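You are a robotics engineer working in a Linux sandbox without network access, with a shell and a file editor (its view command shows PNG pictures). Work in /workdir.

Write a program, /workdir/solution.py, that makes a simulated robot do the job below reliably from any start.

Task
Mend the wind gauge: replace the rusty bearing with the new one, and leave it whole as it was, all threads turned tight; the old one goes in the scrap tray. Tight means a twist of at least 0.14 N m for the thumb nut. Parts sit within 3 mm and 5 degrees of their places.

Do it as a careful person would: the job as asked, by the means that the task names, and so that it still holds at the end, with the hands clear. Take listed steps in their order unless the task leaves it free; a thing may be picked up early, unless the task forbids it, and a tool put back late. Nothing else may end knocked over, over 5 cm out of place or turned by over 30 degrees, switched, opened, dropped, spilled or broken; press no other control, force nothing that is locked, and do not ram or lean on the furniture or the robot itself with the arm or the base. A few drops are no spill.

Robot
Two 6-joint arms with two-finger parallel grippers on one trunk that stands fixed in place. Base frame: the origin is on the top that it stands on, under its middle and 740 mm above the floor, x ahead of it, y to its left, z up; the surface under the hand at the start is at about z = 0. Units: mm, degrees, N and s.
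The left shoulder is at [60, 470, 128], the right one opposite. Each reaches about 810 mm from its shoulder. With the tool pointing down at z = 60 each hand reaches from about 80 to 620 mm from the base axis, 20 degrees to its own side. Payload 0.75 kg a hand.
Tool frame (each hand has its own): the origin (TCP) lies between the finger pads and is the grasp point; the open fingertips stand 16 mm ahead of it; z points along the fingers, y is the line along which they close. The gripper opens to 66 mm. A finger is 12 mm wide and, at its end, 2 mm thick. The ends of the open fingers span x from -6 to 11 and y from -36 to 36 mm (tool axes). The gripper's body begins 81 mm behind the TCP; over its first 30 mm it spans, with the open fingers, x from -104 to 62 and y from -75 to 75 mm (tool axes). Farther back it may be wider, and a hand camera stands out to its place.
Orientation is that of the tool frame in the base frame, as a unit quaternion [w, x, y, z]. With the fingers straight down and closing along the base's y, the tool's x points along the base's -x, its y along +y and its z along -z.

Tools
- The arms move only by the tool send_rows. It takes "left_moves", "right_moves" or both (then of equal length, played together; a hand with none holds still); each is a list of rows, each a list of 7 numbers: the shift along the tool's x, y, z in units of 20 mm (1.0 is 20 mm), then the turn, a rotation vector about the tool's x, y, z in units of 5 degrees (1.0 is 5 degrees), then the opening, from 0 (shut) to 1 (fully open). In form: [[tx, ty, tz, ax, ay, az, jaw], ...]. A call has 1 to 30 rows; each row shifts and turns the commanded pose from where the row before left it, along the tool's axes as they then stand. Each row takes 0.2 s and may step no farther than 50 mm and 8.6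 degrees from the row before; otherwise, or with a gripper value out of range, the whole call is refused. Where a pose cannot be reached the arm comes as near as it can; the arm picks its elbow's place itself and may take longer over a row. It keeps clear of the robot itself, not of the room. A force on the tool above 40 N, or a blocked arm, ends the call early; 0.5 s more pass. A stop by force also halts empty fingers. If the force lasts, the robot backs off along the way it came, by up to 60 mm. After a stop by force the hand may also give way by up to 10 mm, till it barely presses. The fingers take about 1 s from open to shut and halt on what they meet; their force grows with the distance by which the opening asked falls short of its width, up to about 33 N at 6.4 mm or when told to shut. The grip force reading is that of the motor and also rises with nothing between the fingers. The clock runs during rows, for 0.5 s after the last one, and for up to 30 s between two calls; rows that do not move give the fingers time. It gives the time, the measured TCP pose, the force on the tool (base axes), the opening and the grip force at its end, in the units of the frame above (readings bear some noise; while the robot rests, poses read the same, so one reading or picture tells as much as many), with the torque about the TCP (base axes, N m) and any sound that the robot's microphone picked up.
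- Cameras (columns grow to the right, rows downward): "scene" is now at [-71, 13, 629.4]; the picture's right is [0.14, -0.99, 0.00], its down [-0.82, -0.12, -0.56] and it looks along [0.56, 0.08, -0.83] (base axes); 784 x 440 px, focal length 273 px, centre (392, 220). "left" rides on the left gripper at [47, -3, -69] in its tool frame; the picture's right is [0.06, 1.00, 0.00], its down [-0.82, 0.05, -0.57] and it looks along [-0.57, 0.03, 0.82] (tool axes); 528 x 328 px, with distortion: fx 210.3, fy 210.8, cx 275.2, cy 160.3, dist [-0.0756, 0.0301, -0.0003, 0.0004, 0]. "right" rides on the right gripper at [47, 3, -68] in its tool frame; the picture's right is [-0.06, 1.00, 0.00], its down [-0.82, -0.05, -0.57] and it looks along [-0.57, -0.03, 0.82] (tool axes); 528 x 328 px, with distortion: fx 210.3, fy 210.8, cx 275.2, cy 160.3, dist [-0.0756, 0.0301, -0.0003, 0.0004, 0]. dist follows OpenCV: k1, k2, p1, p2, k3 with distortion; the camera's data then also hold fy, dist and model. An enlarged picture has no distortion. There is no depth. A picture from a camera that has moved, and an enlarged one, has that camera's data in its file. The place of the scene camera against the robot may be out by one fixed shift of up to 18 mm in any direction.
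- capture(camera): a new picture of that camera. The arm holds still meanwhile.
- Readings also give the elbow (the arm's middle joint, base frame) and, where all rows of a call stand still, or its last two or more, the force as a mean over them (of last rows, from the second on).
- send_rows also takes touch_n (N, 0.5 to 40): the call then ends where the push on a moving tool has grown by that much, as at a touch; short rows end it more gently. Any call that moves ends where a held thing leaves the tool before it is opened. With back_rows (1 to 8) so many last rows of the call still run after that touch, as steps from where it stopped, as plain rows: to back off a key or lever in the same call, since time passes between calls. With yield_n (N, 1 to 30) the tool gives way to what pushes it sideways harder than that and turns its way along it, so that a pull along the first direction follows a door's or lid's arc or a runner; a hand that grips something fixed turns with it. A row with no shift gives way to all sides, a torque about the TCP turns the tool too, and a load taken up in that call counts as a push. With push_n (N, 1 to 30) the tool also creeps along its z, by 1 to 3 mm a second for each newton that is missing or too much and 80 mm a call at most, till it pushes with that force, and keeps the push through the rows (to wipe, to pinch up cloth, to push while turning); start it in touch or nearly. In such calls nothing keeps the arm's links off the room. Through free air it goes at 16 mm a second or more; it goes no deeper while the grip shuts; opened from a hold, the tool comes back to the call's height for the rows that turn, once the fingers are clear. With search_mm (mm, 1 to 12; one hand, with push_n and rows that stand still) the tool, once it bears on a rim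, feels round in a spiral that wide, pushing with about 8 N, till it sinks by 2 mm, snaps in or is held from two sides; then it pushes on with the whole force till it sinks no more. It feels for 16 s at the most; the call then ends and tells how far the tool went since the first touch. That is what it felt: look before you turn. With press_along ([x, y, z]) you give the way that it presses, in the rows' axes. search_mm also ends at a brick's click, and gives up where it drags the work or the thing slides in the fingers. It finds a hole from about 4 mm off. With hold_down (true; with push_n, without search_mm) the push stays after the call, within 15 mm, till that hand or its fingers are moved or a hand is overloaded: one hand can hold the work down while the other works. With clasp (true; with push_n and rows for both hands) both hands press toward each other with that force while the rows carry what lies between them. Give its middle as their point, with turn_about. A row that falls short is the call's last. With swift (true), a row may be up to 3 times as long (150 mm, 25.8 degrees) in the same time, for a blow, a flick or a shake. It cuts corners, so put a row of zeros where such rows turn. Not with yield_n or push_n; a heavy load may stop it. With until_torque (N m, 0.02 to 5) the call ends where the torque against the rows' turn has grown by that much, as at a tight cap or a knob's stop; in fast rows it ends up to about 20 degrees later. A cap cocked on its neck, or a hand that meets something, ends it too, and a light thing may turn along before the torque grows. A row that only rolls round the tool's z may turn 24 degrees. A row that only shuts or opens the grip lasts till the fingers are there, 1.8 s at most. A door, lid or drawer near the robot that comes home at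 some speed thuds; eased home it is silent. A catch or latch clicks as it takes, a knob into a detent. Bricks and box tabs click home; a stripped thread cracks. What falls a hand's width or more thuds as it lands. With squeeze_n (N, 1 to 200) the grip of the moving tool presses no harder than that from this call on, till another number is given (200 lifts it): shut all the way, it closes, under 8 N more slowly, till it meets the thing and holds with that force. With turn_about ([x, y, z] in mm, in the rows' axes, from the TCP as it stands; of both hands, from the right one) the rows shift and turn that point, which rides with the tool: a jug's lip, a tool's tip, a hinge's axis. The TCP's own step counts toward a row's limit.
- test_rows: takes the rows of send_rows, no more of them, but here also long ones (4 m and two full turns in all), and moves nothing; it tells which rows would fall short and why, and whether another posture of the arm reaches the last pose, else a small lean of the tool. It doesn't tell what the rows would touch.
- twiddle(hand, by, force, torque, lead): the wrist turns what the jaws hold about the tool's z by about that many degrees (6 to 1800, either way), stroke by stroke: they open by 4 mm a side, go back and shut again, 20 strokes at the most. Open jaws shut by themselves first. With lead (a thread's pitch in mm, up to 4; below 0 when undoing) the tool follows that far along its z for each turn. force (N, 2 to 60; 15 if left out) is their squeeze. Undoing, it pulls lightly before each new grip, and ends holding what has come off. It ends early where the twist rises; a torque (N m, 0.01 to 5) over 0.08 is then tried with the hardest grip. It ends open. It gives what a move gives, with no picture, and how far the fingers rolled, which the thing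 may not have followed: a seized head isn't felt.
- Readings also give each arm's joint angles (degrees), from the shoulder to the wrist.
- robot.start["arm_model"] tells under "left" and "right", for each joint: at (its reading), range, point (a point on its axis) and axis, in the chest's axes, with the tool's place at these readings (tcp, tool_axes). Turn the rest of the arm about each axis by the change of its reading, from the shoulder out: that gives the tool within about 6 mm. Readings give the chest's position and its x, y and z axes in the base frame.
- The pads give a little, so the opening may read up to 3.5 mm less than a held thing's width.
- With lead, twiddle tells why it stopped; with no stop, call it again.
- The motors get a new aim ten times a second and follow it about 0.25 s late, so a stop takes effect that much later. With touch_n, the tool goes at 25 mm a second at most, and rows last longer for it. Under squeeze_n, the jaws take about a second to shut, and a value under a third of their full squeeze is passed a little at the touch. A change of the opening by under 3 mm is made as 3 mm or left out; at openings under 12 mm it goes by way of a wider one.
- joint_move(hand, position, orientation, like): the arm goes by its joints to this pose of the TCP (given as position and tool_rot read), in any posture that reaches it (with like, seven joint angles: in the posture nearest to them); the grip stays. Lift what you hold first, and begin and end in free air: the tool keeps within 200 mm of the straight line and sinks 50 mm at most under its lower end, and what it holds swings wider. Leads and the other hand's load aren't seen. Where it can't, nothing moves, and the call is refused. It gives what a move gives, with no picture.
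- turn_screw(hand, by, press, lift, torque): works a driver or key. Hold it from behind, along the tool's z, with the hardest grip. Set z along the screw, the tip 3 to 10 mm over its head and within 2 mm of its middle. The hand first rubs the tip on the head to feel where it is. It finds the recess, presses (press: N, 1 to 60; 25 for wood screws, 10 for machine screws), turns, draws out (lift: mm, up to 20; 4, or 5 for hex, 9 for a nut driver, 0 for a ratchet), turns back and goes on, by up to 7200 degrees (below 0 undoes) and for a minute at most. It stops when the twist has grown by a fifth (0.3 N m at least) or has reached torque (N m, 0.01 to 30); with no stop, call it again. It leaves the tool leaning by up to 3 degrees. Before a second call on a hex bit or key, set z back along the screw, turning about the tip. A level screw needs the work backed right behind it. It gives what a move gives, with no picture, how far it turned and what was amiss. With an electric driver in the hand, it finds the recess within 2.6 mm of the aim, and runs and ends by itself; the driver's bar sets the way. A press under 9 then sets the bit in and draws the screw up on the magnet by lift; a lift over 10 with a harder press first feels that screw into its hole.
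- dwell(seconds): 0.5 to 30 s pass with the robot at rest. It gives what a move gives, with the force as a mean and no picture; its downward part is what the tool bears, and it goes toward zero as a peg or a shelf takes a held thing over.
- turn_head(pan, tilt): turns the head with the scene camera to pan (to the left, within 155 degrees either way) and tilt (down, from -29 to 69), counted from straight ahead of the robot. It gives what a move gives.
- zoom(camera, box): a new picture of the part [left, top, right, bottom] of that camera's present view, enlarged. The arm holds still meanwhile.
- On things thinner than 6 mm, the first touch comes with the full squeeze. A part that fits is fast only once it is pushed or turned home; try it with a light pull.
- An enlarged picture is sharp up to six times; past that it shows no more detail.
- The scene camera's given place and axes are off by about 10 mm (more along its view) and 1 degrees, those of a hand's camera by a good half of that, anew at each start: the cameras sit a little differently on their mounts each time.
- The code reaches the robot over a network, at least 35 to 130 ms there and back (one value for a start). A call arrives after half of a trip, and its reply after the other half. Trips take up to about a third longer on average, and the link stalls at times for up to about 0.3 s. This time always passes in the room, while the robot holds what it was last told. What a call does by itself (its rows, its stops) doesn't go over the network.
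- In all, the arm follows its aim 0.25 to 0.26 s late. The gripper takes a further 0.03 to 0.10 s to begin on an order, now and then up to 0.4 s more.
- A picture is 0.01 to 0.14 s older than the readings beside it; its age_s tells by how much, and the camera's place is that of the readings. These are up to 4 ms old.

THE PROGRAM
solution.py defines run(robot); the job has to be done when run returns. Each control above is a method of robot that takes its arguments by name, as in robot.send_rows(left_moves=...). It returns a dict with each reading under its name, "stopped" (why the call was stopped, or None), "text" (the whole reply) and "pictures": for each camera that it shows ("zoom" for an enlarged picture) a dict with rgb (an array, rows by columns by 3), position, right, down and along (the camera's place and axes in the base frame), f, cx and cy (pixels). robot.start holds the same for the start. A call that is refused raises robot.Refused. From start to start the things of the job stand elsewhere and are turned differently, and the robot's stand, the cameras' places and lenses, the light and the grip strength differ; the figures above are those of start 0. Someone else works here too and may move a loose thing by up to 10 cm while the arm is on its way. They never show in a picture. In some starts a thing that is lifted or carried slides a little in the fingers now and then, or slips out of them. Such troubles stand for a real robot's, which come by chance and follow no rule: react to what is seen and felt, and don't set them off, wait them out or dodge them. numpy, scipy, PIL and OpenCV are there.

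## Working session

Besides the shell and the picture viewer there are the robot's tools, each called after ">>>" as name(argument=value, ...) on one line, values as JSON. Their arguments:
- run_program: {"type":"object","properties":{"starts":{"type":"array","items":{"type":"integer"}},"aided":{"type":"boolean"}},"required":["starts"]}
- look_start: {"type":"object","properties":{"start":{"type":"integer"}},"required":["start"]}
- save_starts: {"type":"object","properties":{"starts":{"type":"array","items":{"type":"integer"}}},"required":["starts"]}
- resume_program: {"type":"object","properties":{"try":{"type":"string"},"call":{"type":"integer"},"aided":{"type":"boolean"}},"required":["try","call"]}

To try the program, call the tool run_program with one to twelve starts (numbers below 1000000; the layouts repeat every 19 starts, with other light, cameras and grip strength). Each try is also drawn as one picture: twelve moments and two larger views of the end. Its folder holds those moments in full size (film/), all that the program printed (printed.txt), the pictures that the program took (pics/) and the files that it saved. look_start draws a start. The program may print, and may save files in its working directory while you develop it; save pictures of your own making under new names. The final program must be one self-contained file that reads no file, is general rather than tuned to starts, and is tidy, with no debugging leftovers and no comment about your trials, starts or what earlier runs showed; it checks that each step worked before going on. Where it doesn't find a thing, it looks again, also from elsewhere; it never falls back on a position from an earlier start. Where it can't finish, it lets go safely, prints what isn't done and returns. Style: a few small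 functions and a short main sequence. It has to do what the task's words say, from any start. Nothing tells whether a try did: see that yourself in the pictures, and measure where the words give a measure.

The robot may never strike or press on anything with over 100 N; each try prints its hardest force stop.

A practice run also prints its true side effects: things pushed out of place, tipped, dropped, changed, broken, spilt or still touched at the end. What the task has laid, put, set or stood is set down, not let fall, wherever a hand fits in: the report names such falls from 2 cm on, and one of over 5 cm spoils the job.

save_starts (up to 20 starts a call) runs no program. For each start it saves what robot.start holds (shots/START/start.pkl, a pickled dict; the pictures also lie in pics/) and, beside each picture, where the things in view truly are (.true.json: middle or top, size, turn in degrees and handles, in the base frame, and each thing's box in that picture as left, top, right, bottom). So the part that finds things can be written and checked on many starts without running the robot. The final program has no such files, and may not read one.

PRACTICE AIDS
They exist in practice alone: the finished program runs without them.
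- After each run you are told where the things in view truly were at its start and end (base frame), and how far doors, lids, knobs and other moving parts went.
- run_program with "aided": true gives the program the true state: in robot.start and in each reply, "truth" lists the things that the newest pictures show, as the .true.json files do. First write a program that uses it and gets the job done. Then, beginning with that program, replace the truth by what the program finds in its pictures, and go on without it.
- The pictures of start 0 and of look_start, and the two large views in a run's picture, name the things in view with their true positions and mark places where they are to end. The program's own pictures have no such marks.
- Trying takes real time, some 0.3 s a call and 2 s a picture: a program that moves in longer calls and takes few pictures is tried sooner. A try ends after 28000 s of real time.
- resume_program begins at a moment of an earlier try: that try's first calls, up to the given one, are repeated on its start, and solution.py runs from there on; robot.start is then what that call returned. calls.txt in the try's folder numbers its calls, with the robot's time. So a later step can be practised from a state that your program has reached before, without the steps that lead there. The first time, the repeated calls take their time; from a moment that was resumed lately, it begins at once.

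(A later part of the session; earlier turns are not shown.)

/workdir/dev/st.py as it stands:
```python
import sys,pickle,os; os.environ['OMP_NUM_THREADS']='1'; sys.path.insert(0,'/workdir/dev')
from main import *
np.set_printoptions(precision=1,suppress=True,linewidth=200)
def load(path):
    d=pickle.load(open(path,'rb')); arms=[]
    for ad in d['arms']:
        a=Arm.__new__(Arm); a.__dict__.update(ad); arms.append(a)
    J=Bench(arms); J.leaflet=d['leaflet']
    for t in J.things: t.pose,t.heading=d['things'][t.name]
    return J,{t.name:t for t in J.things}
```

```bash
cd /workdir && sed -n 480,900p dev/main.py
```

```text
    size = np.array(lens["rgb"].shape[1::-1])
    pixels = np.clip([lens["cx"], lens["cy"]] + lens["f"] * P[:, :2] / np.maximum(P[:, 2:], 10), 0, size)
    pad = max(lens["f"] * margin / np.maximum(P[:, 2], 30).min(), size[1] / 16)
    box = np.r_[np.maximum(pixels.min(0) - pad, 0), np.minimum(pixels.max(0) + pad, size)]
    return robot.zoom(camera=name, box=[int(v) for v in box])["pictures"]["zoom"]


class Head:
    """The scene camera, turned to the bench, and the correction of its pose."""

    def __init__(self, robot):
        robot.turn_head(pan=4, tilt=59)
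        self.robot, self.lens = robot, robot.capture(camera="scene")["pictures"]["scene"]
        self.camera = camera_pose(self.lens)

    def look(self, points, margin, blockers=()):
        return View(enlarge(self.robot, "scene", self.lens, self.camera, points, margin), self.camera, blockers)


# ---------------------------------------------------------------- arms

UPPER_ARM, FOREARM, HAND = np.array([59.55, 0, 300]), 300, 199.75
JOINT_RANGE = np.array([(-75.5, 75.5), (-100, 67), (6, 172), (-165, 165), (10, 122), (-165, 165)])
DRIFT = np.r_[0.05, 0.1, 0.1, 0.1, 0.1, 0.1, 0.6, 0.6, 0.6, np.zeros(6)]
STILL = np.array([0.05, 0.05, 0.07, 0.2, 0.12, 0.3])
TUCKED = np.array([0, -28, 87, 0, 113, 0])
FULL_OPENING = 66
FLIP = turn("y", 180)


def hand_pose(position, yaw, tilt, roll=0):
    """The tool pointing down, then swung toward the heading yaw by tilt, its camera underneath."""
    return pose(position) @ turn("z", yaw) @ turn("y", -tilt) @ turn("x", roll) @ FLIP


def raised(T):
    """The pose over T at which hand and load pass over the mast."""
    return up(max(MAST_TOP + 34 - T[2, 3], 0)) @ T


def lag(q):
    """How far the joints stay behind their orders: by their weight, and either way by friction."""
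    load = 0.73 * np.sin(np.radians(q[1] + 11)) + 0.45
    return np.array([0, -1.15 * load, -0.55, 0, -0.05, 0]), np.array([0.27, 0.16 + 0.5 * load, 0.46, 0.12, 0.06, 0.24])


class Arm:
    """One arm: its joints, the error of its readings as its camera has found it, and its moves."""

    def __init__(self, robot, side):
        self.robot, self.side, self.shunned, self.stopped = robot, side, [], False
        self.held = self.hold = self.grip = self.source = None
        model = robot.start["arm_model"][side]
        self.shoulder = np.add(model["point"][1], robot.start["chest position"])
        self.signs = np.array([1, 1, 1, 1, 1, 1]) if side == "right" else np.array([-1, 1, 1, -1, 1, -1])
        self.error = np.zeros(15)
        self.doubt = np.diag(np.r_[1, 1, 1.5, 2.5, 2.5, 2.5, 15, 15, 2, 4, 4, 7, np.radians([0.6] * 3)] ** 2)
        self.read(robot.start)
        self.lens = robot.start["pictures"][side]
        self.given_mount = inv(self.reading) @ camera_pose(self.lens)
        self.order = self.sent = self.q + lag(self.q)[0]
        self.friction, self.jaw, self.gap = np.zeros(6), FULL_OPENING, FULL_OPENING

    def frames(self, q):
        """The poses of the shoulder, the elbow, the wrist and the tool."""
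        shoulder = pose(self.shoulder) @ turn("z", q[0]) @ turn("y", q[1])
        elbow = shoulder @ pose(UPPER_ARM) @ turn("y", q[2])
        wrist = elbow @ up(FOREARM) @ turn("z", q[3]) @ turn("y", q[4])
        return shoulder, elbow, wrist, wrist @ turn("z", q[5]) @ up(HAND)

    def tool(self, error=None):
        """The true pose of the tool."""
        error = self.error if error is None else error
        return pose(error[6:9]) @ self.frames(self.q + error[:6])[3]

    def mount(self, error=None):
        """The true pose of the camera on the tool."""
        return nudge(self.given_mount, (self.error if error is None else error)[9:])

    def joints(self, T, margin=0):
        """The joint readings that bring the tool truly to T, or None."""
        x, y, z = apply(T, (0, 0, -HAND)) - self.shoulder - self.error[6:9]
        upper, span = norm(UPPER_ARM), norm([x, y, z])
        if span > upper + FOREARM - 4 - 3 * margin:
            return None
        crook = np.degrees(np.arctan2(UPPER_ARM[0], UPPER_ARM[2]))
        bend = np.arccos((span ** 2 - upper ** 2 - FOREARM ** 2) / (2 * upper * FOREARM))
        lift = np.arctan2(np.hypot(x, y), z) - np.arctan2(FOREARM * np.sin(bend), upper + FOREARM * np.cos(bend))
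        q = [heading((x, y)), np.degrees(lift) - crook, np.degrees(bend) + crook]
        W = (turn("z", q[0]) @ turn("y", q[1] + q[2])).T @ T
        q = np.r_[q, heading(W[:2, 2]), lean(W), heading((-W[2, 0], W[2, 1]))] - self.error[:6]
        return q if np.all((q > JOINT_RANGE[:, 0] + margin) & (q < JOINT_RANGE[:, 1] - margin)) else None

    def read(self, reply):
        w, x, y, z = reply[self.side + "_tool_rot"]
        self.q = np.delete(reply[self.side + "_joint angles"], 2) * self.signs
        self.opening, self.torque = reply[self.side + "_opening"], np.array(reply[self.side + "_wrist_torque"])
        self.sharpen(pose(reply[self.side + "_position"], Rotation.from_quat([x, y, z, w]).as_matrix()))

    def sharpen(self, reading):
        """Refine the rounded joint readings by the finer reading of the tool's pose."""
        self.reading, rough = reading, self.frames(self.q)[3]
        scale = np.array([0.6, 0.6, 0.6, 28, 28, 28])
        J = np.array([twist_between(rough, self.frames(self.q + d)[3]) * scale for d in np.eye(6)]).T
        self.q = self.q + np.linalg.solve(J.T @ J + np.eye(6), J.T @ (twist_between(rough, reading) * scale))

    def send(self, rows, **options):
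        before = self.q
        try:
            reply = self.robot.send_rows(**{self.side + "_moves": rows}, **options)
        except self.robot.Refused as refusal:
            self.order = self.sent
            raise Trouble(f"a move was refused: {refusal}") from refusal
        self.read(reply)
        self.doubt += np.diag(DRIFT ** 2) * min(0.03 + np.abs(self.q - before).max() / 30, 1)
        self.stopped = reply["stopped"] or "out of reach" in reply["text"]
        if self.stopped:
            self.order = self.q + lag(self.q)[0]
        self.sent = self.order

    def row(self, start, end):
        step = twist_between(self.frames(start)[3], self.frames(end)[3])
        return np.r_[step[:3] / 20, np.degrees(step[3:]) / 5, self.jaw / FULL_OPENING].round(6).tolist()

    def follow(self, path, free=True, **options):
        """Drive the joints along the path, each led by its lag; in free air, learn from the miss."""
        rows, start, last, way = [], self.q, self.q, np.zeros(6)
        for q in path + path[-1:]:
            moving = np.abs(q - last) > STILL
            way, last = np.where(moving, np.sign(q - last), way), np.where(moving, q, last)
            sag, friction = lag(q)
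            order = np.where(moving, q + sag + way * (friction + self.friction), self.order)
            rows.append(self.row(self.order, order))
            self.order = order
        for first in range(0, len(rows), 30):
            self.send(rows[first:first + 30], **options)
            if self.stopped:
                return False
        if free:
            miss = np.clip(last - self.q, -0.6, 0.6)
            self.order = self.order - 0.6 * miss * np.abs(way)
            self.friction = np.clip(self.friction + 0.15 * miss * way * (np.abs(last - start) > 1.5), -0.15, 0.3)
        return True

    def coordinates(self, T):
        """Bearing and distance from the shoulder, height, yaw against that bearing, tilt and roll."""
        yaw, pitch, roll = Rotation.from_matrix((T @ FLIP)[:3, :3]).as_euler("ZYX", degrees=True)
        out = T[:2, 3] - self.shoulder[:2]
        return np.array([heading(out), norm(out), T[2, 3], wrap(yaw - heading(out)), -pitch, roll])

    def path(self, A, B, step):
        """Joint readings along the way from A to B, which swings round the shoulder, or None."""
        a, b = self.coordinates(A), self.coordinates(B)
        length = norm((b - a)[:3] * [np.radians(max(a[1], b[1])), 1, 1])
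        count = int(max(length / step, (abs((b - a)[0] + (b - a)[3]) + norm((b - a)[4:])) / 6)) + 1
        path = []
        for bearing, distance, height, yaw, tilt, roll in np.linspace(a, b, count + 1)[1:]:
            position = apply(pose([*self.shoulder[:2], 0]) @ turn("z", bearing), (distance, 0, height))
            path.append(self.joints(hand_pose(position, bearing + yaw, tilt, roll)))
        return None if any(q is None for q in path) else path

    def move(self, T, step=25, **options):
        """Go to T; tells whether the arm got through."""
        path = self.path(self.tool(), T, step)
        need(path is not None, f"the {self.side} arm can't reach {T[:3, 3].round()}")
        return self.follow(path, **options)

    def settle(self, T, tolerance=1, step=12):
        """Go to T and make up for what the joints fell short."""
        for _ in range(6):
            need(self.move(T, step), f"the {self.side} arm was stopped")
            if norm((self.tool()[:3, 3] - T[:3, 3]) * [1, 1, 0.7]) < tolerance:
                break

    def swing(self, goal):
        """Go to these joint readings, all joints in step."""
        path = np.linspace(self.q, goal, int(np.abs(goal - self.q) @ [0.8, 1, 0.8, 1, 0.8, 0.8] / 5) + 2)
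        need(self.follow(list(path[1:])), f"the {self.side} arm was stopped")

    def tuck(self, waist):
        """Draw the hand in and up, and turn the arm to this reading."""
        self.swing(np.r_[self.q[0], TUCKED[1:]])
        self.swing(np.r_[waist, TUCKED[1:]])

    def roll(self, angle, step=22, **options):
        """Turn the wrist alone, to this reading."""
        goal = np.r_[self.q[:5], angle]
        return self.follow(list(np.linspace(self.q, goal, int(abs(angle - self.q[5]) / step) + 2)[1:]), False, **options)

    def set_jaw(self, opening, **options):
        self.jaw = min(opening, FULL_OPENING)
        self.send([self.row(self.q, self.q)] * 2, **options)

    def allows(self, T):
        """Ask the robot whether it would go down to T, and shun that pose if not."""
        high, low = self.joints(raised(T)), self.joints(up(-6) @ T)
        if high is not None and low is not None:
            path = np.vstack([np.linspace(self.order, high, 12), np.linspace(high, low, 5)[1:]])
            rows = [self.row(a, b) for a, b in zip(path, path[1:])]
            if "fall short" not in self.robot.test_rows(**{self.side + "_moves": rows})["text"]:
                return True
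        self.shunned.append((T, np.inf))
        return False

    def look(self, points, margin, blockers=()):
        picture = enlarge(self.robot, self.side, self.lens, self.tool() @ self.mount(), points, margin)
        return View(picture, self.tool() @ self.mount(), blockers, inv(self.mount()), self.opening)

    def learn(self, view, shapes, expected, quality):
        """Fit shapes that the camera should see at expected(error), and correct the error by that."""
        seen = expected(self.error)
        effect = np.array([twist_between(seen, expected(self.error + d)) for d in np.eye(15) * 1e-3]).T / 1e-3
        root = np.linalg.cholesky(self.doubt)
        fit = Fit(view, shapes, seen, effect @ root)
        if fit.good(quality):
            self.error, self.doubt = self.error + root @ fit.z, root @ fit.cov @ root.T
        return fit.good(quality)

    def find_fingers(self):
        """Find how the camera truly sits on the hand, from the open fingertips."""
        shapes = fingers(self.opening)
        view = self.look(cloud(shapes, self.tool()), 2)
        view.tool = None
        return self.learn(view, shapes, lambda error: inv(self.mount(error)), 0.85)


# ---------------------------------------------------------------- planning

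BODY = [(47, 0, -72, 17), (38, 0, -97, 22), (-82, 0, -120, 27), (-45, 0, -130, 24), (0, 56, -102, 22),
        (0, -56, -102, 22), (0, 0, -100, 24), (0, 0, -135, 36), (0, 0, -170, 36), (0, 0, -205, 36)]
FINGER = [(2, 3, 8, 5), (1, 6, -4, 9), (0, 8, -20, 13), (0, 10, -42, 17), (0, 10, -68, 20), (0, 20, -98, 22)]
TABLE = grid(np.arange(-30, 620, 6), np.arange(-540, 560, 6))


def gap_for(part):
    return min(part.width + 24, FULL_OPENING)


def hand_balls(gap):
    """Balls (x, y, z, radius) that cover the hand."""
    finger = np.add(FINGER, [0, gap / 2, 0, 0])
    return np.vstack([BODY, finger, finger * [1, -1, 1, 1]])


def grip_pose(part, yaw, tilt):
    """The tool in the part's frame, with the fingertips kept off the face that the part stands on."""
    corner = 5 * (abs(np.cos(np.radians(tilt))) + abs(np.sin(np.radians(tilt))))
    height = part.grip + corner if abs(tilt) < 90 else part.shapes[0].profile[:, 1].max() - part.grip - corner
    return hand_pose((0, 0, height), yaw, tilt) @ pose((-min(abs(tilt) / 8, 2.5), 0, -11))


def grips_for(part, start, goal):
    """The grips that keep the hand over the table at both poses, and their cost."""
    if part.rest(start) or part.rest(goal):
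        grips = [grip_pose(part, yaw, tilt) for yaw in (0, 180) for tilt in range(-150, 151, 5)]
        return [(grip, 0) for grip in grips if max(lean(start @ grip @ FLIP), lean(goal @ grip @ FLIP)) < 53]
    tilts = part.tilts if max(start[2, 3], goal[2, 3]) > 30 else part.tilts + (20, 10, 0, 45, -20, 50, -35)
    return [(grip_pose(part, yaw, tilt), 0.4 * rank) for rank, tilt in enumerate(tilts) for yaw in part.yaws]


def alike(part, place):
    """The poses that count as this place, and their cost: where the heading shows, it is kept if it can be."""
    cost = 20 if part.period or part.rest(place) % 180 else 0
    return [(pose(place[:3, 3]) @ turn("z", angle) @ pose(R=place[:3, :3]), cost if angle else 0)
            for angle in range(0, 360, part.period or 10)]


def strain(arm, T, balls, obstacles, margin=2.5):
    """How awkward and how crowded a pose of the hand is; infinite where it can't be taken with that margin."""
    q = arm.joints(T, margin)
    if q is None or arm.joints(raised(T), margin) is None:
        return np.inf
    elbow, wrist = (frame[:3, 3] for frame in arm.frames(q)[1:3])
    centres = np.vstack([apply(T, balls[:, :3]), np.linspace(wrist, elbow, 7)[1:5]])
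    radii = np.r_[balls[:, 3], [40] * 4]
    room = obstacles.query(centres, distance_upper_bound=65)[0] - radii
    if room.min() < 3 * (margin - 2.5) or (centres[:, 2] - radii)[:len(BODY)].min() < 8:
        return np.inf
    reach = norm(T[:2, 3] - arm.shoulder[:2])
    awkward = np.array([(reach - 370) / 220, q[3] / 90, q[5] / 110, max(30 - q[4], 0) / 15])
    shunned = sum(cost for other, cost in arm.shunned if norm((T - other)[:3, 3]) < 25 and apart(T, other, 120) < 25)
    return awkward @ awkward + 3 * (np.maximum(1 - room / 25, 0) ** 2).sum() + shunned


def pillar(x, y, radius, height):
    return cloud([Solid(None, [(0, 0), (radius, 0), (radius, height), (0, height)])], pose((x, y, 0)), 900)


def cheapest(options):
    return sorted((option for option in options if option[0] < np.inf), key=lambda option: option[0])


class Bench:
    """Where the things are, and the ways to move them."""

    def __init__(self, arms):
        self.arms, self.things = arms, make_parts()
        self.base, self.tray, *self.parts = self.things
        self.new, self.old, self.nut = self.parts[0], self.parts[1], self.parts[-1]
        self.leaflet, self.fixtures = np.zeros((0, 3)), [pillar(0, 0, 50, 600)]
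        for arm in arms:
            self.fixtures += [pillar(*arm.shoulder[:2], 112, 40), pillar(*arm.shoulder[:2], 62, 150)]

    def on_mast(self, place):
        return place is not None and norm((place - self.base.pose)[:2, 3]) < 8

    def stack(self):
        return [part for part in self.parts if self.on_mast(part.pose)]

    def seat(self, part):
        return self.base.pose @ up(part.seat) @ turn("z", part.heading)

    def ground(self):
        """A grid of places on the table, and on the gauge's dial where that covers it."""
        return TABLE + (norm(TABLE - self.base.pose[:3, 3], axis=2, keepdims=True) < 76) * [0, 0, 10]

    def others(self, *skipped):
        """Shapes and poses of all but these things."""
        return [(t.shapes, t.pose) for t in self.things if t not in skipped and t.pose is not None]

    def obstacles(self, part, place):
        """Points on what a hand must keep off as it holds the part at a place."""
        base = self.base.shapes[:2] if self.on_mast(place) else self.base.shapes
        things = self.others(part, self.base) + [(base, self.base.pose)]
        return np.vstack([self.leaflet, *self.fixtures] + [cloud(shapes, T, 400) for shapes, T in things])

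    def free_spots(self, part, rest=0):
        """Places on the table with room for the part, each at several headings, and their cost."""
        kept = [cloud(other.shapes, other.berth) for other in self.parts if other is not part and other.berth is not None]
        if part is not self.new and self.new.pose is not None and not self.on_mast(self.new.pose):
            kept.append(pillar(*self.new.pose[:2, 3], 50, 1))
        obstacles = cKDTree(np.vstack([self.obstacles(part, np.eye(4)), *kept])[:, :2])
        outline, spots = cloud(part.shapes, part.lying(rest), 30), []
        for place in grid(np.arange(140, 500, 30), np.arange(-360, 390, 30)).reshape(-1, 3):
            by_leaflet = 8 * max(1 - norm((self.leaflet - place)[:, :2], axis=1).min() / 140, 0) ** 2
            for angle in range(0, 360, 20):
                spot = pose(place) @ turn("z", angle)
                if angle == 0 or part.period:
                    room = obstacles.query(apply(spot, outline)[:, :2])[0].min()
                if room > 20:
                    spots.append((spot @ part.lying(rest), by_leaflet + 4 * max(1 - room / 60, 0) ** 2))
        need(spots, f"there is no room for the {part.name}")
        return spots

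    def legs(self, part, start, goals):
        """Ways to bring a part from start to one of the goals, the best first: (cost, arm, grip, goal)."""
        balls, there = hand_balls(gap_for(part)), cKDTree(self.obstacles(part, goals[0][0]))
        here = cKDTree(np.vstack([self.obstacles(part, start), cloud(part.shapes, start)]))
        picks = cheapest((strain(arm, start @ grip, balls, here) + extra, arm, grip)
                         for grip, extra in grips_for(part, start, goals[0][0]) for arm in self.arms)
        if not (part.period or part.rest(start) or part.rest(goals[0][0])):
            picks = cheapest({(pick[1], round(lean(pick[2]))): pick for pick in picks[::-1]}.values())
        for count in (99,) if len(goals) < 99 else (3, 12):
            legs = cheapest((cost + extra + strain(arm, goal @ grip, balls, there), arm, grip, goal)
                            for cost, arm, grip in picks[:count] for goal, extra in goals)
            if legs:
                break
        return legs

    def next_leg(self, part, goal):
        """The arm, the grip and the place for a part's next move: more upright, aside, to its goal or on the way there."""
        rest = part.rest(part.pose)
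        if rest or goal is None:
            goals = self.free_spots(part, min(other for other in part.rests if other >= rest - 90))
        else:
            goals = alike(part, goal)
        for part.pose, _ in alike(part, part.pose)[::4] if rest == 180 else [(part.pose, 0)]:
            for _, *leg in self.legs(part, part.pose, goals):
                return leg
        stops = {tuple(leg[3][:2, 2:].round().flat): leg for leg in self.legs(part, part.pose, self.free_spots(part, rest))[::-1]}
        for _, arm, grip, stop in cheapest(stops.values()):
            if self.legs(part, stop, goals):
                return arm, grip, stop
        raise Trouble(f"there is no way to move the {part.name}")

    def reserve_berths(self):
        """Keep places on the table free for the bulky parts, which come off after small ones."""
        poses = [(part, part.pose) for part in self.stack()]
        for part, _ in poses[::-1]:
            if part.period:
                part.berth = self.next_leg(part, None)[2]
            part.pose = None
        for part, T in poses:
            part.pose = T

    def handiest(self, arm, goals):
        """The goal that suits how the part sits in the fingers, or None; off the mast it may land askew."""
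        balls, obstacles = hand_balls(gap_for(arm.held)), cKDTree(self.obstacles(arm.held, goals[0][0]))
        skew = twist_between(inv(arm.grip), arm.hold) * [0, 0, 0, 1, 1, 0]
        for share in (0,) if self.on_mast(goals[0][0]) else (0, 0.5, 1):
            landings = ((nudge(goal, share * skew), extra) for goal, extra in goals)
            for _, goal in cheapest((extra + strain(arm, goal @ inv(arm.hold), balls, obstacles, 1), goal)
                                    for goal, extra in landings)[:8]:
                if arm.allows(goal @ inv(arm.hold)):
                    return goal


# ---------------------------------------------------------------- working

PITCH, STROKE, TIGHT = 1.25, 300, 0.14


class Job(Bench):
    """The robot at the bench."""

    def __init__(self, robot):
        super().__init__([Arm(robot, side) for side in ("left", "right")])
        self.head, self.tight = Head(robot), False

    # ------------------------------------------------------------ looking

    def mast_shapes(self, parts):
        return self.base.shapes + [shape for part in parts for shape in placed(part.shapes[:1], up(part.seat))]

    def find_gauge(self):
        """Find the gauge with the head, and level the head's pose on it."""
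        shapes, S = self.mast_shapes(self.parts[1:]), np.diag([10, 10, 15, 0.02, 0.02, 0])
        for guess in likely_poses(self.head.look(TABLE.reshape(-1, 3), 0), shapes, [np.eye(4)], TABLE)[:4]:
            view = self.head.look(cloud(shapes, guess), 45)
            fit = Fit(view, shapes, inv(view.camera) @ guess, S)
            if fit.good():
```

```bash
cd /workdir && sed -n 900,1352p dev/main.py
```

```text
            if fit.good():
                found = view.camera @ fit.pose
                self.base.pose = up(-found[2, 3]) @ upright(found)
                self.head.camera = self.base.pose @ inv(fit.pose)
                for part in self.parts[1:]:
                    part.pose = self.seat(part)
                return True
        return False

    def sight_mast(self, arm, margin=12):
        """Correct the hand's pose by the gauge: its base, its mast and the rings on that."""
        shapes, hidden_by = self.mast_shapes(self.stack()), [(part.shapes[1:], part.pose) for part in self.stack()]
        if arm.held:
            hidden_by.append((arm.held.shapes, arm.tool() @ arm.hold))
        view = arm.look(cloud(shapes, self.base.pose), margin, hidden_by)
        return arm.learn(view, shapes, lambda error: inv(arm.tool(error) @ arm.mount(error)) @ self.base.pose, 0.5)

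    def spot(self, eye, thing, guesses, shift, angle):
        """How well a thing fits within about shift and angle of the best of these poses, and where."""
        hidden_by, found = self.others(thing), [(0, 0, None)]
        if eye in self.arms and eye.held:
            hidden_by.append((eye.held.shapes, eye.tool() @ eye.hold))
        view = eye.look(np.vstack([cloud(thing.shapes, guess) for guess in guesses]), 8 + 2 * shift, hidden_by)
        for guess in guesses:
            S, axes = np.zeros((6, 4)), guess[:3, :3].T
            S[:3, :3], S[3:, 3] = axes * [shift, shift, min(shift, 2)], axes[:, 2] * np.radians(angle)
            fit = Fit(view, thing.shapes, inv(view.camera) @ guess, S)
            if fit.good():
                found.append((fit.evidence, fit.quality, view.camera @ fit.pose))
        return max(found, key=lambda finding: finding[0])[1:]

    def sight(self, eye, thing, shift, angle):
        """Find a thing near where it is thought to be; tells whether it is there."""
        quality, found = self.spot(eye, thing, [thing.pose], shift, angle)
        if quality:
            thing.pose = found
        return quality > 0

    def sight_held(self, arm):
        """Find how the part sits in the fingers, where it may have slid; the nut's lobes blur a small tilt."""
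        part, axes, fits = arm.held, arm.hold[:3, :3].T, []
        view = arm.look(cloud(part.shapes[:1], arm.tool() @ arm.hold), 24 if part.period else 12)
        for scale in (1, 3, 5):
            S = np.zeros((6, 6))
            S[:3, :3] = axes * [1.5 * scale, 0.5, 1.5 * scale]
            S[3:, 3:] = np.radians(np.c_[4 * scale * axes[:, 1], scale * np.cross(axes[:, 1], [0, 0, 1]),
                                         [0, 0, 3 * scale if part.period else 0]])
            fits.append(Fit(view, part.shapes, inv(arm.mount()) @ arm.hold, S))
            if fits[-1].good(0.7):
                break
        fit = max(fits, key=lambda fit: fit.quality * fit.good())
        if fit.good():
            hold = arm.mount() @ fit.pose
            blurred = part is self.nut and lean(inv(arm.hold) @ hold) < 6
            arm.hold = pose(hold[:3, 3], arm.hold[:3, :3]) if blurred else hold
        return fit.good()

    def scan(self, eye, thing):
        """The best fit of a thing to all that an eye sees, on the mast and on the table."""
        view, findings = eye.look(TABLE.reshape(-1, 3), 0), [(0, None)]
        ways = [turn("z", angle) for angle in range(0, thing.period or 1, 10)]
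        if thing.seat and all(part.seat != thing.seat for part in self.stack()):
            heights = [thing.seat] if thing.period else sorted({thing.seat, SHOULDER, SHOULDER + 4, THREAD_TOP})
            for guess in likely_poses(view, thing.shapes, [up(z) @ way for z in heights for way in ways], self.base.pose[None, None, :3, 3]):
                findings.append(self.spot(eye, thing, [up(z - guess[2, 3]) @ guess for z in heights], 1.5, 8))
        known = [self.leaflet] + [cloud([shape], T) for shapes, T in self.others(thing) for shape in shapes]
        places = likely_poses(view, thing.shapes, ways, self.ground(), known)
        for place in [place for place in places if norm((place - self.base.pose)[:2, 3]) > 30][:5]:
            if max(quality for quality, _ in findings) < 0.55:
                findings.append(self.spot(eye, thing, [place @ way for way in thing.tumbled()], 6, 8 if thing.period else 20))
        return max(findings, key=lambda finding: finding[0])[1]

    def locate(self, thing):
        """Look for a thing with the head, else with each hand from several sides."""
        thing.pose = None
        for eye, T in [(self.head, None)] + [(arm, T) for arm in self.arms for T in self.lookouts(arm)[:3]]:
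            if T is not None:
                self.travel(eye, T)
            thing.pose = self.scan(eye, thing)
            if thing.pose is not None:
                return
        raise Trouble(f"the {thing.name} is nowhere to be seen")

    def lookouts(self, arm):
        """Poses from which a hand sees the gauge from several sides."""
        bearing, poses = arm.coordinates(self.base.pose @ FLIP)[0], []
        for swing, back, height, tilt in ((0, 110, 325, 10), (-50, 60, 280, 0), (50, 60, 280, 10), (0, 90, 250, 30)):
            spot = self.base.pose[:3, 3] - back * turn("z", bearing + swing)[:3, 0] + [0, 0, height]
            inward = (arm.shoulder + [240, 0, 0] - spot) * [1, 1, 0]
            tries = (hand_pose(spot + k * inward, bearing + swing, tilt) for k in np.arange(0, 1, 0.04))
            poses += [T for T in tries if arm.joints(T, 5) is not None][:1]
        return poses

    def calibrate(self, arm):
        """Let a hand find its own fingers, and the gauge from several sides."""
        knows_fingers, sightings = False, 0
        for T in self.lookouts(arm) * 2:
            self.travel(arm, T)
            knows_fingers = knows_fingers or arm.find_fingers()
            sightings += self.sight_mast(arm, 15 if sightings else 50)
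            if knows_fingers and sightings >= 4:
                return
        raise Trouble(f"the {arm.side} hand can't make out the gauge")

    def recentre(self, arm):
        """Shift what the head has found by as much as a hand found it off."""
        shift = pose(arm.error[6:9] * [-1, -1, 0])
        arm.error[6:8] = 0
        self.head.camera, self.leaflet = shift @ self.head.camera, apply(shift, self.leaflet)
        for thing in [self.base, *self.stack()]:
            thing.pose = shift @ thing.pose

    def survey(self):
        """Find the things, and how the hands truly stand to the gauge."""
        for arm in self.arms:
            self.retire(arm)
        need(any(self.find_gauge() for _ in range(3)), "the gauge isn't seen")
        self.leaflet = find_leaflet(self.head.look(TABLE.reshape(-1, 3), 150))
        far, near = sorted(self.arms, key=lambda arm: -norm(arm.shoulder - self.base.pose[:3, 3]))
        for thing in self.stack():
            if thing.period:
                self.locate(thing)
        self.calibrate(far)
        self.recentre(far)
        self.retire(far)
        self.locate(self.tray)
        self.calibrate(near)
        for part in self.stack():
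            if part.period:
                self.sight(near, part, 0.7, 3)
                part.heading = heading((inv(self.base.pose) @ part.pose)[:2, 0])
        self.locate(self.new)
        self.reserve_berths()

    # ------------------------------------------------------------ moving

    def retire(self, arm):
        if np.abs(arm.q - TUCKED).max() > 5:
            if arm.tool()[2, 3] < MAST_TOP + 30:
                arm.move(raised(arm.tool()))
            arm.tuck(0)

    def make_room(self, arm):
        for other in self.arms:
            if other is not arm:
                self.retire(other)

    def travel(self, arm, T):
        """Go up, across and down to T, with the other arm out of the way and clear of the leaflet."""
        self.make_room(arm)
        need(arm.joints(T) is not None, f"the {arm.side} arm can't reach {T[:3, 3].round()}")
        over = apart(pose((0, 0, T[2, 3] - arm.tool()[2, 3])) @ arm.tool(), T, 60) < 25
        for waypoint in [T] if over else [raised(arm.tool()), raised(T), T]:
            q, path = arm.joints(waypoint), arm.path(arm.tool(), waypoint, 25)
            if q is None or np.abs(q - arm.q).max() < 1:
                continue
            across = norm((waypoint - arm.tool())[:2, 3]) > 40
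            if path is None or across and min(norm(self.leaflet - arm.frames(p)[3][:3, 3], axis=1).min() for p in path) < 110:
                arm.tuck(q[0])
                arm.swing(q)
            else:
                need(arm.move(waypoint), f"the {arm.side} arm was stopped")

    def plan(self, part, goal):
        for _ in range(15):
            arm, grip, place = self.next_leg(part, goal)
            self.make_room(arm)
            if arm.allows(part.pose @ grip) and arm.allows(place @ grip):
                return arm, grip, place
        raise Trouble(f"the {part.name} is out of reach")

    # ------------------------------------------------------------ taking

    def reach_for(self, arm, part):
        """Bring the open fingers round a part."""
        arm.jaw = arm.gap = gap_for(part)
        gone = f"the {part.name} isn't where it was"
        self.travel(arm, up(25 if part.pose[2, 3] > 150 else 50) @ part.pose @ arm.grip)
        if self.on_mast(part.pose):
            need(self.sight_mast(arm) and self.sight(arm, part, 0.7, 4), gone)
        else:
            need(self.sight(arm, part, 6, 6), gone)
            arm.settle(up(22) @ part.pose @ arm.grip, 2)
            need(self.sight(arm, part, 2, 3), gone)
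        arm.settle(part.pose @ arm.grip)

    def grasp(self, arm, part):
        arm.hold = inv(arm.tool()) @ part.pose
        arm.hold[1, 3] = 0
        arm.set_jaw(0)
        need(abs(arm.opening - part.width + 1.5) < 4, f"the fingers missed the {part.name}")
        arm.held, part.pose = part, None

    def comes_up(self, arm):
        """Pull lightly; tells whether the held part comes along."""
        before = arm.tool()
        arm.move(up(8) @ before, 4, free=False)
        return arm.tool()[2, 3] - before[2, 3] > 3

    def lift(self, arm):
        need(arm.move(raised(arm.tool()), 12, free=False) and arm.opening > 12, f"the {arm.held.name} slipped out")

    def take(self, arm, part, grip):
        arm.grip = grip
        self.reach_for(arm, part)
        arm.source, part.berth = self.seat(part) if self.on_mast(part.pose) else part.pose, None
        if part is self.nut and self.on_mast(part.pose):
            self.unscrew(arm)
        else:
            self.grasp(arm, part)
        self.lift(arm)
        need(self.sight_held(arm), f"the {part.name} isn't seen in the fingers")

    # ------------------------------------------------------------ putting

    def hover(self, arm, goals, height):
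        """Bring the held part over the handiest of the goals, anew where it slides; gives that goal."""
        for _ in range(4):
            hold, goal = arm.hold, self.handiest(arm, goals)
            need(goal is not None, f"the {arm.held.name} sits askew in the fingers")
            self.travel(arm, up(height) @ goal @ inv(hold))
            need(self.sight_held(arm) or not self.on_mast(goal), f"the {arm.held.name} isn't seen in the fingers")
            if apart(hold, arm.hold, 40) < 3:
                return goal
        raise Trouble(f"the {arm.held.name} keeps sliding")

    def lower(self, arm, goal):
        """Lower the held part onto what lies at the goal, till the hand stays behind its order."""
        for depth in (2.5, 6.5, 10.5):
            T = up(-depth) @ goal @ inv(arm.hold)
            if not arm.move(T, 8, free=False) or arm.tool()[2, 3] - T[2, 3] > 1.8:
                break
        need((arm.tool() @ arm.hold - goal)[2, 3] < 12, f"the {arm.held.name} doesn't go down")

    def let_go(self, arm, place):
        part, arm.held = arm.held, None
        part.pose = upright(place) @ turn("y", part.rest(place))
        arm.set_jaw(arm.gap)
        arm.move(up(25 if place[2, 3] > 150 else 40) @ arm.tool(), 12)

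    def set_down(self, arm, goals):
        part, goal = arm.held, self.hover(arm, goals, 30)
        arm.settle(up(10) @ goal @ inv(arm.hold), 2.5)
        self.lower(arm, goal)
        self.let_go(arm, goal)
        need(self.sight(arm, part, 3, 4), f"the {part.name} isn't where it was put")

    def set_in_tray(self, arm):
        self.hover(arm, alike(self.old, self.goal(self.old)), 70)
        need(self.sight(arm, self.tray, 8, 5), "the tray isn't where it was")
        self.set_down(arm, alike(self.old, self.goal(self.old)))

    def aim_at_mast(self, arm, goals):
        """Bring the held part's bore just over the mast's tip; gives the goal below."""
        goal = self.hover(arm, goals, MAST_TOP + 12 - arm.held.seat)
        over = up(MAST_TOP + 10 - arm.held.seat) @ goal
        for _ in range(2):
            need(self.sight_mast(arm), "the gauge isn't seen")
            arm.settle(over @ inv(arm.hold), 1)
        need(self.sight_held(arm), f"the {arm.held.name} isn't seen in the fingers")
        arm.settle(up(-6) @ over @ inv(arm.hold), 0.8)
        return goal

    def ease_down(self, arm, T):
        """Go down to T, circling a little where the held part catches; tells whether it passed."""
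        for radius, angle in [(0, 0)] + [(radius, angle) for radius in (1.2, 2.2) for angle in range(0, 360, 72)]:
            if not arm.move(pose(radius * turn("z", angle)[:3, 0]) @ T, 25 if radius else 3, free=False):
                break
            if arm.tool()[2, 3] - T[2, 3] < 3.5:
                return True
        return False

    def thread_on(self, arm, goals):
        """Pass the held part's bore over the mast's tip and shoulder, anew where it sticks; gives the goal below."""
        for _ in range(3):
            goal = self.aim_at_mast(arm, goals)
            if all(self.ease_down(arm, up(z - 8 - arm.held.seat) @ goal @ inv(arm.hold)) for z in (MAST_TOP, SHOULDER)):
                return goal
            self.lift(arm)
        raise Trouble(f"the {arm.held.name} doesn't go on the mast")

    def slide_on(self, arm, goals):
        part, goal = arm.held, self.thread_on(arm, goals)
        arm.move(up(4) @ goal @ inv(arm.hold), 8, free=False)
        need(arm.opening > 12, f"the {part.name} slipped out")
        self.lower(arm, goal)
        self.let_go(arm, goal)
        need(self.sight_mast(arm) and self.sight(arm, part, 1, 4), f"the {part.name} isn't on its seat")

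    def put(self, arm, place):
        if self.on_mast(place) and arm.held is self.nut:
            self.screw_on(arm)
        elif self.on_mast(place):
            self.slide_on(arm, alike(arm.held, place))
        elif self.in_tray(place):
            self.set_in_tray(arm)
        else:
            self.set_down(arm, alike(arm.held, place))

    # ------------------------------------------------------------ the nut

    def regrip_nut(self, arm, wrist):
        """With the fingers open, wind the wrist to this reading and take hold of the nut on its axis."""
        arm.roll(wrist)
        self.nut.pose = pose(self.nut.pose[:3, 3]) @ turn("z", heading(arm.tool()[:2, 0]) - heading(arm.grip[:2, 0]))
        arm.settle(self.nut.pose @ arm.grip)
        self.grasp(arm, self.nut)

    def release_nut(self, arm, height):
        arm.held, self.nut.pose = None, self.base.pose @ up(np.clip(height, self.nut.seat, THREAD_TOP))
        arm.set_jaw(self.nut.width + 10)

    def unscrew(self, arm):
        for _ in range(14):
            height = self.nut.pose[2, 3]
            self.regrip_nut(arm, STROKE / 2)
            arm.move(up(2) @ arm.tool(), free=False)
            arm.roll(-STROKE / 2)
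            if self.comes_up(arm):
                return
            self.release_nut(arm, height + PITCH * STROKE / 360)
        raise Trouble("the nut doesn't come off")

    def twist(self, arm, angle):
        """Turn the wrist clockwise to this reading; gives the torque that it takes."""
        arm.roll(angle)
        return -arm.torque @ arm.tool()[:3, 2]

    def start_nut(self, arm):
        """Set the nut on the mast's tip with the wrist wound back, and turn till the thread holds it."""
        yaw = arm.coordinates(self.base.pose @ FLIP)[0] + STROKE / 2 - heading(-inv(arm.hold)[:2, 0])
        goals = [(pose(self.seat(self.nut)[:3, 3]) @ turn("z", yaw - less), less) for less in (0, 20)]
        for _ in range(4):
            goal = self.aim_at_mast(arm, goals)
            need(lean(arm.hold @ FLIP) < 4, "the nut sits askew in the fingers")
            self.lower(arm, up(THREAD_TOP - self.nut.seat) @ goal)
            if (arm.tool() @ arm.hold)[2, 3] < THREAD_TOP + 2.5:
                arm.roll(STROKE / 2, 10)
                if not self.comes_up(arm):
                    return self.release_nut(arm, THREAD_TOP - PITCH * STROKE / 360)
            self.lift(arm)
        raise Trouble("the nut doesn't take the thread")

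    def run_nut_down(self, arm):
        for _ in range(14):
            height = self.nut.pose[2, 3]
            self.regrip_nut(arm, -STROKE / 2)
            arm.move(up(-1.5) @ arm.tool(), free=False)
            runs = arm.roll(STROKE / 2, 10, until_torque=0.1)
            self.release_nut(arm, height - PITCH * (arm.q[5] + STROKE / 2) / 360)
            if not runs:
                return
        raise Trouble("the nut doesn't come to a stop")

    def tighten_nut(self, arm):
        """Turn on in small steps, up to twice the twist asked for; gives the twist beyond the wrist's friction."""
        arm.roll(-60)
        idle = np.mean([self.twist(arm, angle) for angle in (-55, -50, -45)])
        self.regrip_nut(arm, -40)
        twists = [0]
        for angle in range(-38, 60, 2):
            twists.append(self.twist(arm, angle) - idle)
            if np.mean(twists[-2:]) > 2 * TIGHT:
                break
        self.let_go(arm, self.seat(self.nut))
        return np.convolve(twists, [0.5, 0.5]).max()

    def screw_on(self, arm):
        self.start_nut(arm)
        self.run_nut_down(arm)
        self.tight = self.tighten_nut(arm) > 1.5 * TIGHT
        need(self.tight, "the nut doesn't get tight")
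        need(self.sight_mast(arm) and self.sight(arm, self.nut, 1.5, 0), "the nut isn't on its seat")

    # ------------------------------------------------------------ steps of the job

    def goal(self, part):
        return self.tray.pose @ up(4) if part is self.old else self.seat(part)

    def in_tray(self, place):
        return np.all(np.abs((inv(self.tray.pose) @ place)[:2, 3]) < (50, 35))

    def is_home(self, part):
        if part.pose is None or part is self.nut and not self.tight:
            return False
        if part is self.old:
            return self.in_tray(part.pose) and not part.rest(part.pose)
        off = inv(self.seat(part)) @ part.pose
        return norm(off[:3, 3]) < 2.5 and (not part.period or abs(wrap(heading(off[:2, 0]), part.period)) < 3)

    def free_hand(self, arm):
        """Put down what the fingers still hold, if need be where it came from, or open them, and go clear."""
        if arm.held:
            arm.set_jaw(0)
            if arm.opening > 12 and self.comes_up(arm):
                self.lift(arm)
                self.sight_held(arm)
                spot = self.handiest(arm, self.free_spots(arm.held))
                self.put(arm, arm.source if spot is None else upright(spot))
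            arm.held = None
        if arm.jaw == 0:
            arm.set_jaw(arm.gap)
        self.retire(arm)

    def recover(self, part):
        for arm in sorted(self.arms, key=lambda arm: arm.tool()[2, 3]):
            self.free_hand(arm)
        self.locate(part)
        self.locate(self.tray)

    def move_part(self, part, home):
        """Bring a part home, or else aside onto the table; where a step fails, take stock and start over."""
        unsure, tried = False, []
        for _ in range(12):
            try:
                if unsure:
                    self.recover(part)
                if self.is_home(part) if home else not self.on_mast(part.pose) and not part.rest(part.pose):
                    return
                arm, grip, place = self.plan(part, self.goal(part) if home else None)
                unsure, tried = part.rest(part.pose) > 0, [(arm, part.pose @ grip), (arm, place @ grip)]
                self.take(arm, part, grip)
                self.put(arm, place)
            except Trouble as trouble:
                print(f"Starting over: {trouble}.")
                unsure = True
                for arm, T in tried:
                    arm.shunned.append((T, 0.7))
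        raise Trouble(f"the {part.name} can't be moved to its place")

    def leave(self):
        """Set down whatever is still held, and draw both hands clear."""
        for arm in sorted(self.arms, key=lambda arm: arm.tool()[2, 3]) * 3:
            try:
                self.free_hand(arm)
            except Trouble as trouble:
                print(f"The {arm.side} hand isn't clear yet: {trouble}.")


def run(robot):
    job = Job(robot)
    upper_parts = job.parts[2:]
    steps = [(part, False) for part in upper_parts[::-1]] + [(part, True) for part in [job.old, job.new, *upper_parts]]
    try:
        job.survey()
        while steps:
            job.move_part(*steps[0])
            steps.pop(0)
        print("The wind gauge is mended.")
    except Trouble as trouble:
        undone = [f"{'put the ' + part.name + ' in its place' if home else 'take off the ' + part.name}" for part, home in steps]
        print(f"Giving up: {trouble}. Not done: {', '.join(undone)}.")
    job.leave()
```

```bash
cd /workdir && cat dev/hooks.py dev/ed.py dev/t16.py; ls runs | tail -8
```

```text
# ======== dev hooks ========
import pickle, time, traceback
np.set_printoptions(precision=2, suppress=True, linewidth=200)
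TRACE=[]; FITS=[]; STATE={'n':0,'tag':'','t':0}
_LOGF=open('log.txt','w')
import builtins
def log(*a): builtins.print(f"[{STATE['t']:.0f}s c{STATE['n']}]",*a,file=_LOGF,flush=True)
def tw(A,B):
    x=twist_between(A,B); return np.r_[x[:3],np.degrees(x[3:])]
class Spy:
    def __init__(s,r): s._r=r; s.start=r.start; s.Refused=r.Refused
    def __getattr__(s,m):
        def f(**k):
            STATE['n']+=1
            r=getattr(s._r,m)(**k); STATE['t']=r.get('time_s',STATE['t']); STATE['last']=r
            if r.get('pictures') and r.get('truth'): STATE['truth']=r['truth']
            TRACE.append((STATE['n'],m,k,{a:b for a,b in r.items() if a!='pictures'}))
            ex=[l for l in r['text'].split('\n') if not l.startswith(('left_','right_','time_s','chest','head','left joints','right joints'))]
            if m not in('zoom','capture','test_rows') and (ex or r['stopped']): log('  !',m,r['stopped'],ex)
            return r
        return f
_fit=Fit.__init__
def _fit2(s,view,shapes,T,S):
    _fit(s,view,shapes,T,S)
    k=len(FITS); name='+'.join(dict.fromkeys(str(x.colour) for x in shapes))[:30]
    im=view.rgb[:,:,::-1].copy()
    for TT,col,sp in ((T,(255,0,255),12),(s.pose,(0,255,0),6)):
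        P,_=view.edges(shapes,TT,sp)
        for u in view.project(P): cv2.circle(im,tuple(int(v) for v in np.rint(u*8)),6,col,-1,cv2.LINE_AA,3)
    cv2.putText(im,f'{k} q{s.quality:.2f} c{s.colour:.2f}',(3,im.shape[0]-6),0,0.5,(255,255,0))
    cv2.imwrite(f'fit{k:03d}.jpg',im,[1,85])
    FITS.append(dict(k=k,call=STATE['n'],name=name,f=view.f,centre=view.centre,camera=view.camera,tool=view.tool,gap=view.gap,T=T,S=S,pose=s.pose,q=s.quality,c=s.colour,png=cv2.imencode('.png',view.rgb)[1],arms={a.side:(a.q.copy(),a.error.copy(),a.mount()) for a in ARMS},
        blockers=[TT for sh,TT in view.blockers]))
    log(f'  fit{k} {name} q={s.quality:.2f} c={s.colour:.2f} d={tw(T,s.pose)} |z|={norm(getattr(s,"z",0)):.1f}')
Fit.__init__=_fit2
ARMS=[]
_ai=Arm.__init__
def _ai2(s,*a): _ai(s,*a); ARMS.append(s)
Arm.__init__=_ai2
_mv=Arm.move
def _mv2(s,T,*a,**k):
    r=_mv(s,T,*a,**k); l=STATE['last']
    log(f'  move {s.side[0]} {s.coordinates(T).round(1)} miss {s.tool()[:3,3]-T[:3,3]} {norm(tw(s.tool(),T)[3:]):.1f}deg F {np.array(l.get(s.side+"_contact_force"))} o{s.opening}', '' if r else 'STOPPED')
    return r
Arm.move=_mv2
_rl=Arm.roll
def _rl2(s,*a,**k):
    r=_rl(s,*a,**k); l=STATE['last']; log(f"  roll {s.q[5]:.1f} z {s.tool()[2,3]:.1f} o{s.opening} F {l[s.side+'_contact_force']} Tz {s.torque@s.tool()[:3,2]:.2f}", '' if r else 'STOPPED'); return r
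Arm.roll=_rl2
def _logged(cls,name):
    f=getattr(cls,name)
    def g(s,*a,**k):
        log('>',name,*[getattr(x,'name',getattr(x,'side','')) for x in a]); return f(s,*a,**k)
    setattr(cls,name,g)
for _n in ('calibrate','reach_for','grasp','lift','lower','let_go','set_down','set_in_tray','thread_on','aim_at_mast','slide_on','unscrew','start_nut','run_nut_down','tighten_nut','locate','recover','free_hand','hover'):
    if hasattr(Job,_n): _logged(Job,_n)
NAMES={'vane':'wind vane','spacer':'long spacer','bush':'brass bush','rotor':'cup rotor','hood':'rain hood','nut':'thumb nut','tray':'scrap tray'}
def tru(name):
    for t in STATE.get('truth',[]):
        if t['name']==NAMES.get(name,name) and 'centre' in t: return t['centre'],t['yaw'],t['tilt']
def print(*a):
    import builtins; log('PRINT',*a); builtins.print(f"[{STATE['t']:.0f}s]",*a)
def save_state(J):
    d=dict(i=STATE.get('i',0),things={t.name:(t.pose,t.heading) for t in J.things},leaflet=J.leaflet,head={k:v for k,v in J.head.__dict__.items() if k!='robot'},
        arms=[{k:(v.name if k=='held' and v else v) for k,v in a.__dict__.items() if k!='robot'} for a in J.arms])
    pickle.dump(d,open(f'state{STATE["n"]:03d}.pkl','wb'))
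RESUME=globals().get('RESUME')
if RESUME:
    def _init(J,robot):
        d=pickle.load(open(RESUME,'rb')); arms=[]
        for ad in d['arms']:
            a=Arm.__new__(Arm); a.__dict__.update(ad); a.robot=robot; arms.append(a); ARMS.append(a)
        Bench.__init__(J,arms); J.leaflet=d['leaflet']; J.head=Head.__new__(Head); J.head.__dict__.update(d['head']); J.head.robot=robot
        for t in J.things: t.pose,t.heading=d['things'][t.name]
        STATE['n']=int(RESUME[-7:-4]); STATE['first']=d['i']
    Job.__init__=_init; Job.survey=lambda J:None
_mp=Job.move_part
def _mp2(J,part,home):
    STATE['i']=STATE.get('i',-1)+1
    if STATE['i']<STATE.get('first',0): return
    save_state(J); log('====',part.name,'home' if home else 'aside'); _mp(J,part,home)
    log('done',part.name,part.pose[:3,3],round(heading(part.pose[:2,0]),1),'truth',tru(part.name))
Job.move_part=_mp2
_pl=Job.plan
def _pl2(J,part,goal):
    t=time.process_time(); a,g,p=_pl(J,part,goal); log('plan',a.side,f'tilt {180-lean(g):.0f}',part.pose[:3,3],'->',p[:3,3],f'shunned {len(a.shunned)} rest {part.rest(part.pose)}->{part.rest(p)} cpu {time.process_time()-t:.1f}'); return a,g,p
Job.plan=_pl2
_sh=Job.sight_held
def _sh2(J,arm):
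    r=_sh(J,arm); log('hold',r,tw(inv(arm.grip),arm.hold),'o',arm.opening,'truth',tru(arm.held.name)); return r
Job.sight_held=_sh2
_run=run
def run(robot):
    t0=time.time()
    try: _run(Spy(robot))
    except Exception: log(traceback.format_exc()); print(traceback.format_exc()[-600:])
    finally:
        pickle.dump(dict(trace=TRACE,fits=FITS,start={k:v for k,v in robot.start.items()}),open('trace.pkl','wb')); log('real',time.time()-t0,'cpu',time.process_time())
class Ed:
    def __init__(s,p='/workdir/dev/main.py'): s.p=p; s.s=open(p).read()
    def rep(s,a,b):
        assert s.s.count(a)==1,(s.s.count(a),a)
        s.s=s.s.replace(a,b)
    def between(s,a,b,new):
        assert s.s.count(a)==1,(s.s.count(a),a)
        i=s.s.index(a); j=s.s.index(b,i+1); s.s=s.s[:i]+new+s.s[j:]
    def save(s): open(s.p,'w').write(s.s)
from st import *
from tools import *
import glob
def replay(run,side,learn,n=6):
    d=pickle.load(open(f'/workdir/runs/{run}/trace.pkl','rb')); F=d['fits']
    J,P=load(sorted(glob.glob(f'/workdir/runs/{run}/state*.pkl'))[0])
    class R: pass
    r=R(); r.start=d['start']; a=Arm(r,side); out=[]
    calls={c:k.get('camera') for c,m,k,_ in d['trace']}; stop=int(sorted(glob.glob(f'/workdir/runs/{run}/state*.pkl')+['state999.pkl'],key=lambda s:s[-7:])[1][-7:-4])
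    for f in F:
        if calls.get(f['call'])!=side or not (f['name'].startswith('blue') or f['name']=='None') or f['call']>stop or len(out)>n: continue
        a.q=f['arms'][side][0]; pic=dict(rgb=cv2.imdecode(f['png'],1),f=f['f'],cx=f['centre'][0]+.5,cy=f['centre'][1]+.5)
        if f['name']=='None':
            v=View(pic,a.tool()@a.mount(),(),None,f['gap']); out.append(learn(a,v,fingers(f['gap']),lambda e:inv(a.mount(e)),0.85))
        else:
            v=View(pic,a.tool()@a.mount(),[(p.shapes[1:],p.pose) for p in J.stack()],inv(a.mount()),f['gap'])
            out.append(learn(a,v,Job.mast_shapes(J,J.stack()),lambda e:inv(a.tool(e)@a.mount(e))@J.base.pose,0.5))
    return out,a
def mk(wide,thr=0.72,gain=0.02):
    def learn(s,view,shapes,expected,quality):
        seen=expected(s.error); effect=np.array([twist_between(seen,expected(s.error+d)) for d in np.eye(15)*1e-3]).T/1e-3
        best=None
        for k,w in enumerate(wide):
            root=np.linalg.cholesky(s.doubt+w*D0); fit=Fit(view,shapes,seen,effect@root)
            if best is None or fit.quality>best[0].quality+gain: best=fit,root,k
            if best[0].quality>thr: break
        fit,root,k=best
        if fit.good(quality): s.error,s.doubt=s.error+root@fit.z,root@fit.cov@root.T
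        return f'{fit.quality:.2f}'+' *#'[k]
    return learn
D0=np.diag(np.r_[1,1,1.5,2.5,2.5,2.5,15,15,2,0,0,0,0,0,0]**2)
if __name__=='__main__':
  for run,side in (('025_start1023','right'),('023_start55','right'),('025_start1023','left')):
    for w in ((0,),(0,0.03),(0,0.03,0.3)):
        o,a=replay(run,side,mk(w),8); print(run,side,w,' '.join(o),a.error[:12])
025_start1023
025_start1030
025_start1040
025_start1046
025_start1052
025_start1056
025_start1060
025_start1063
```

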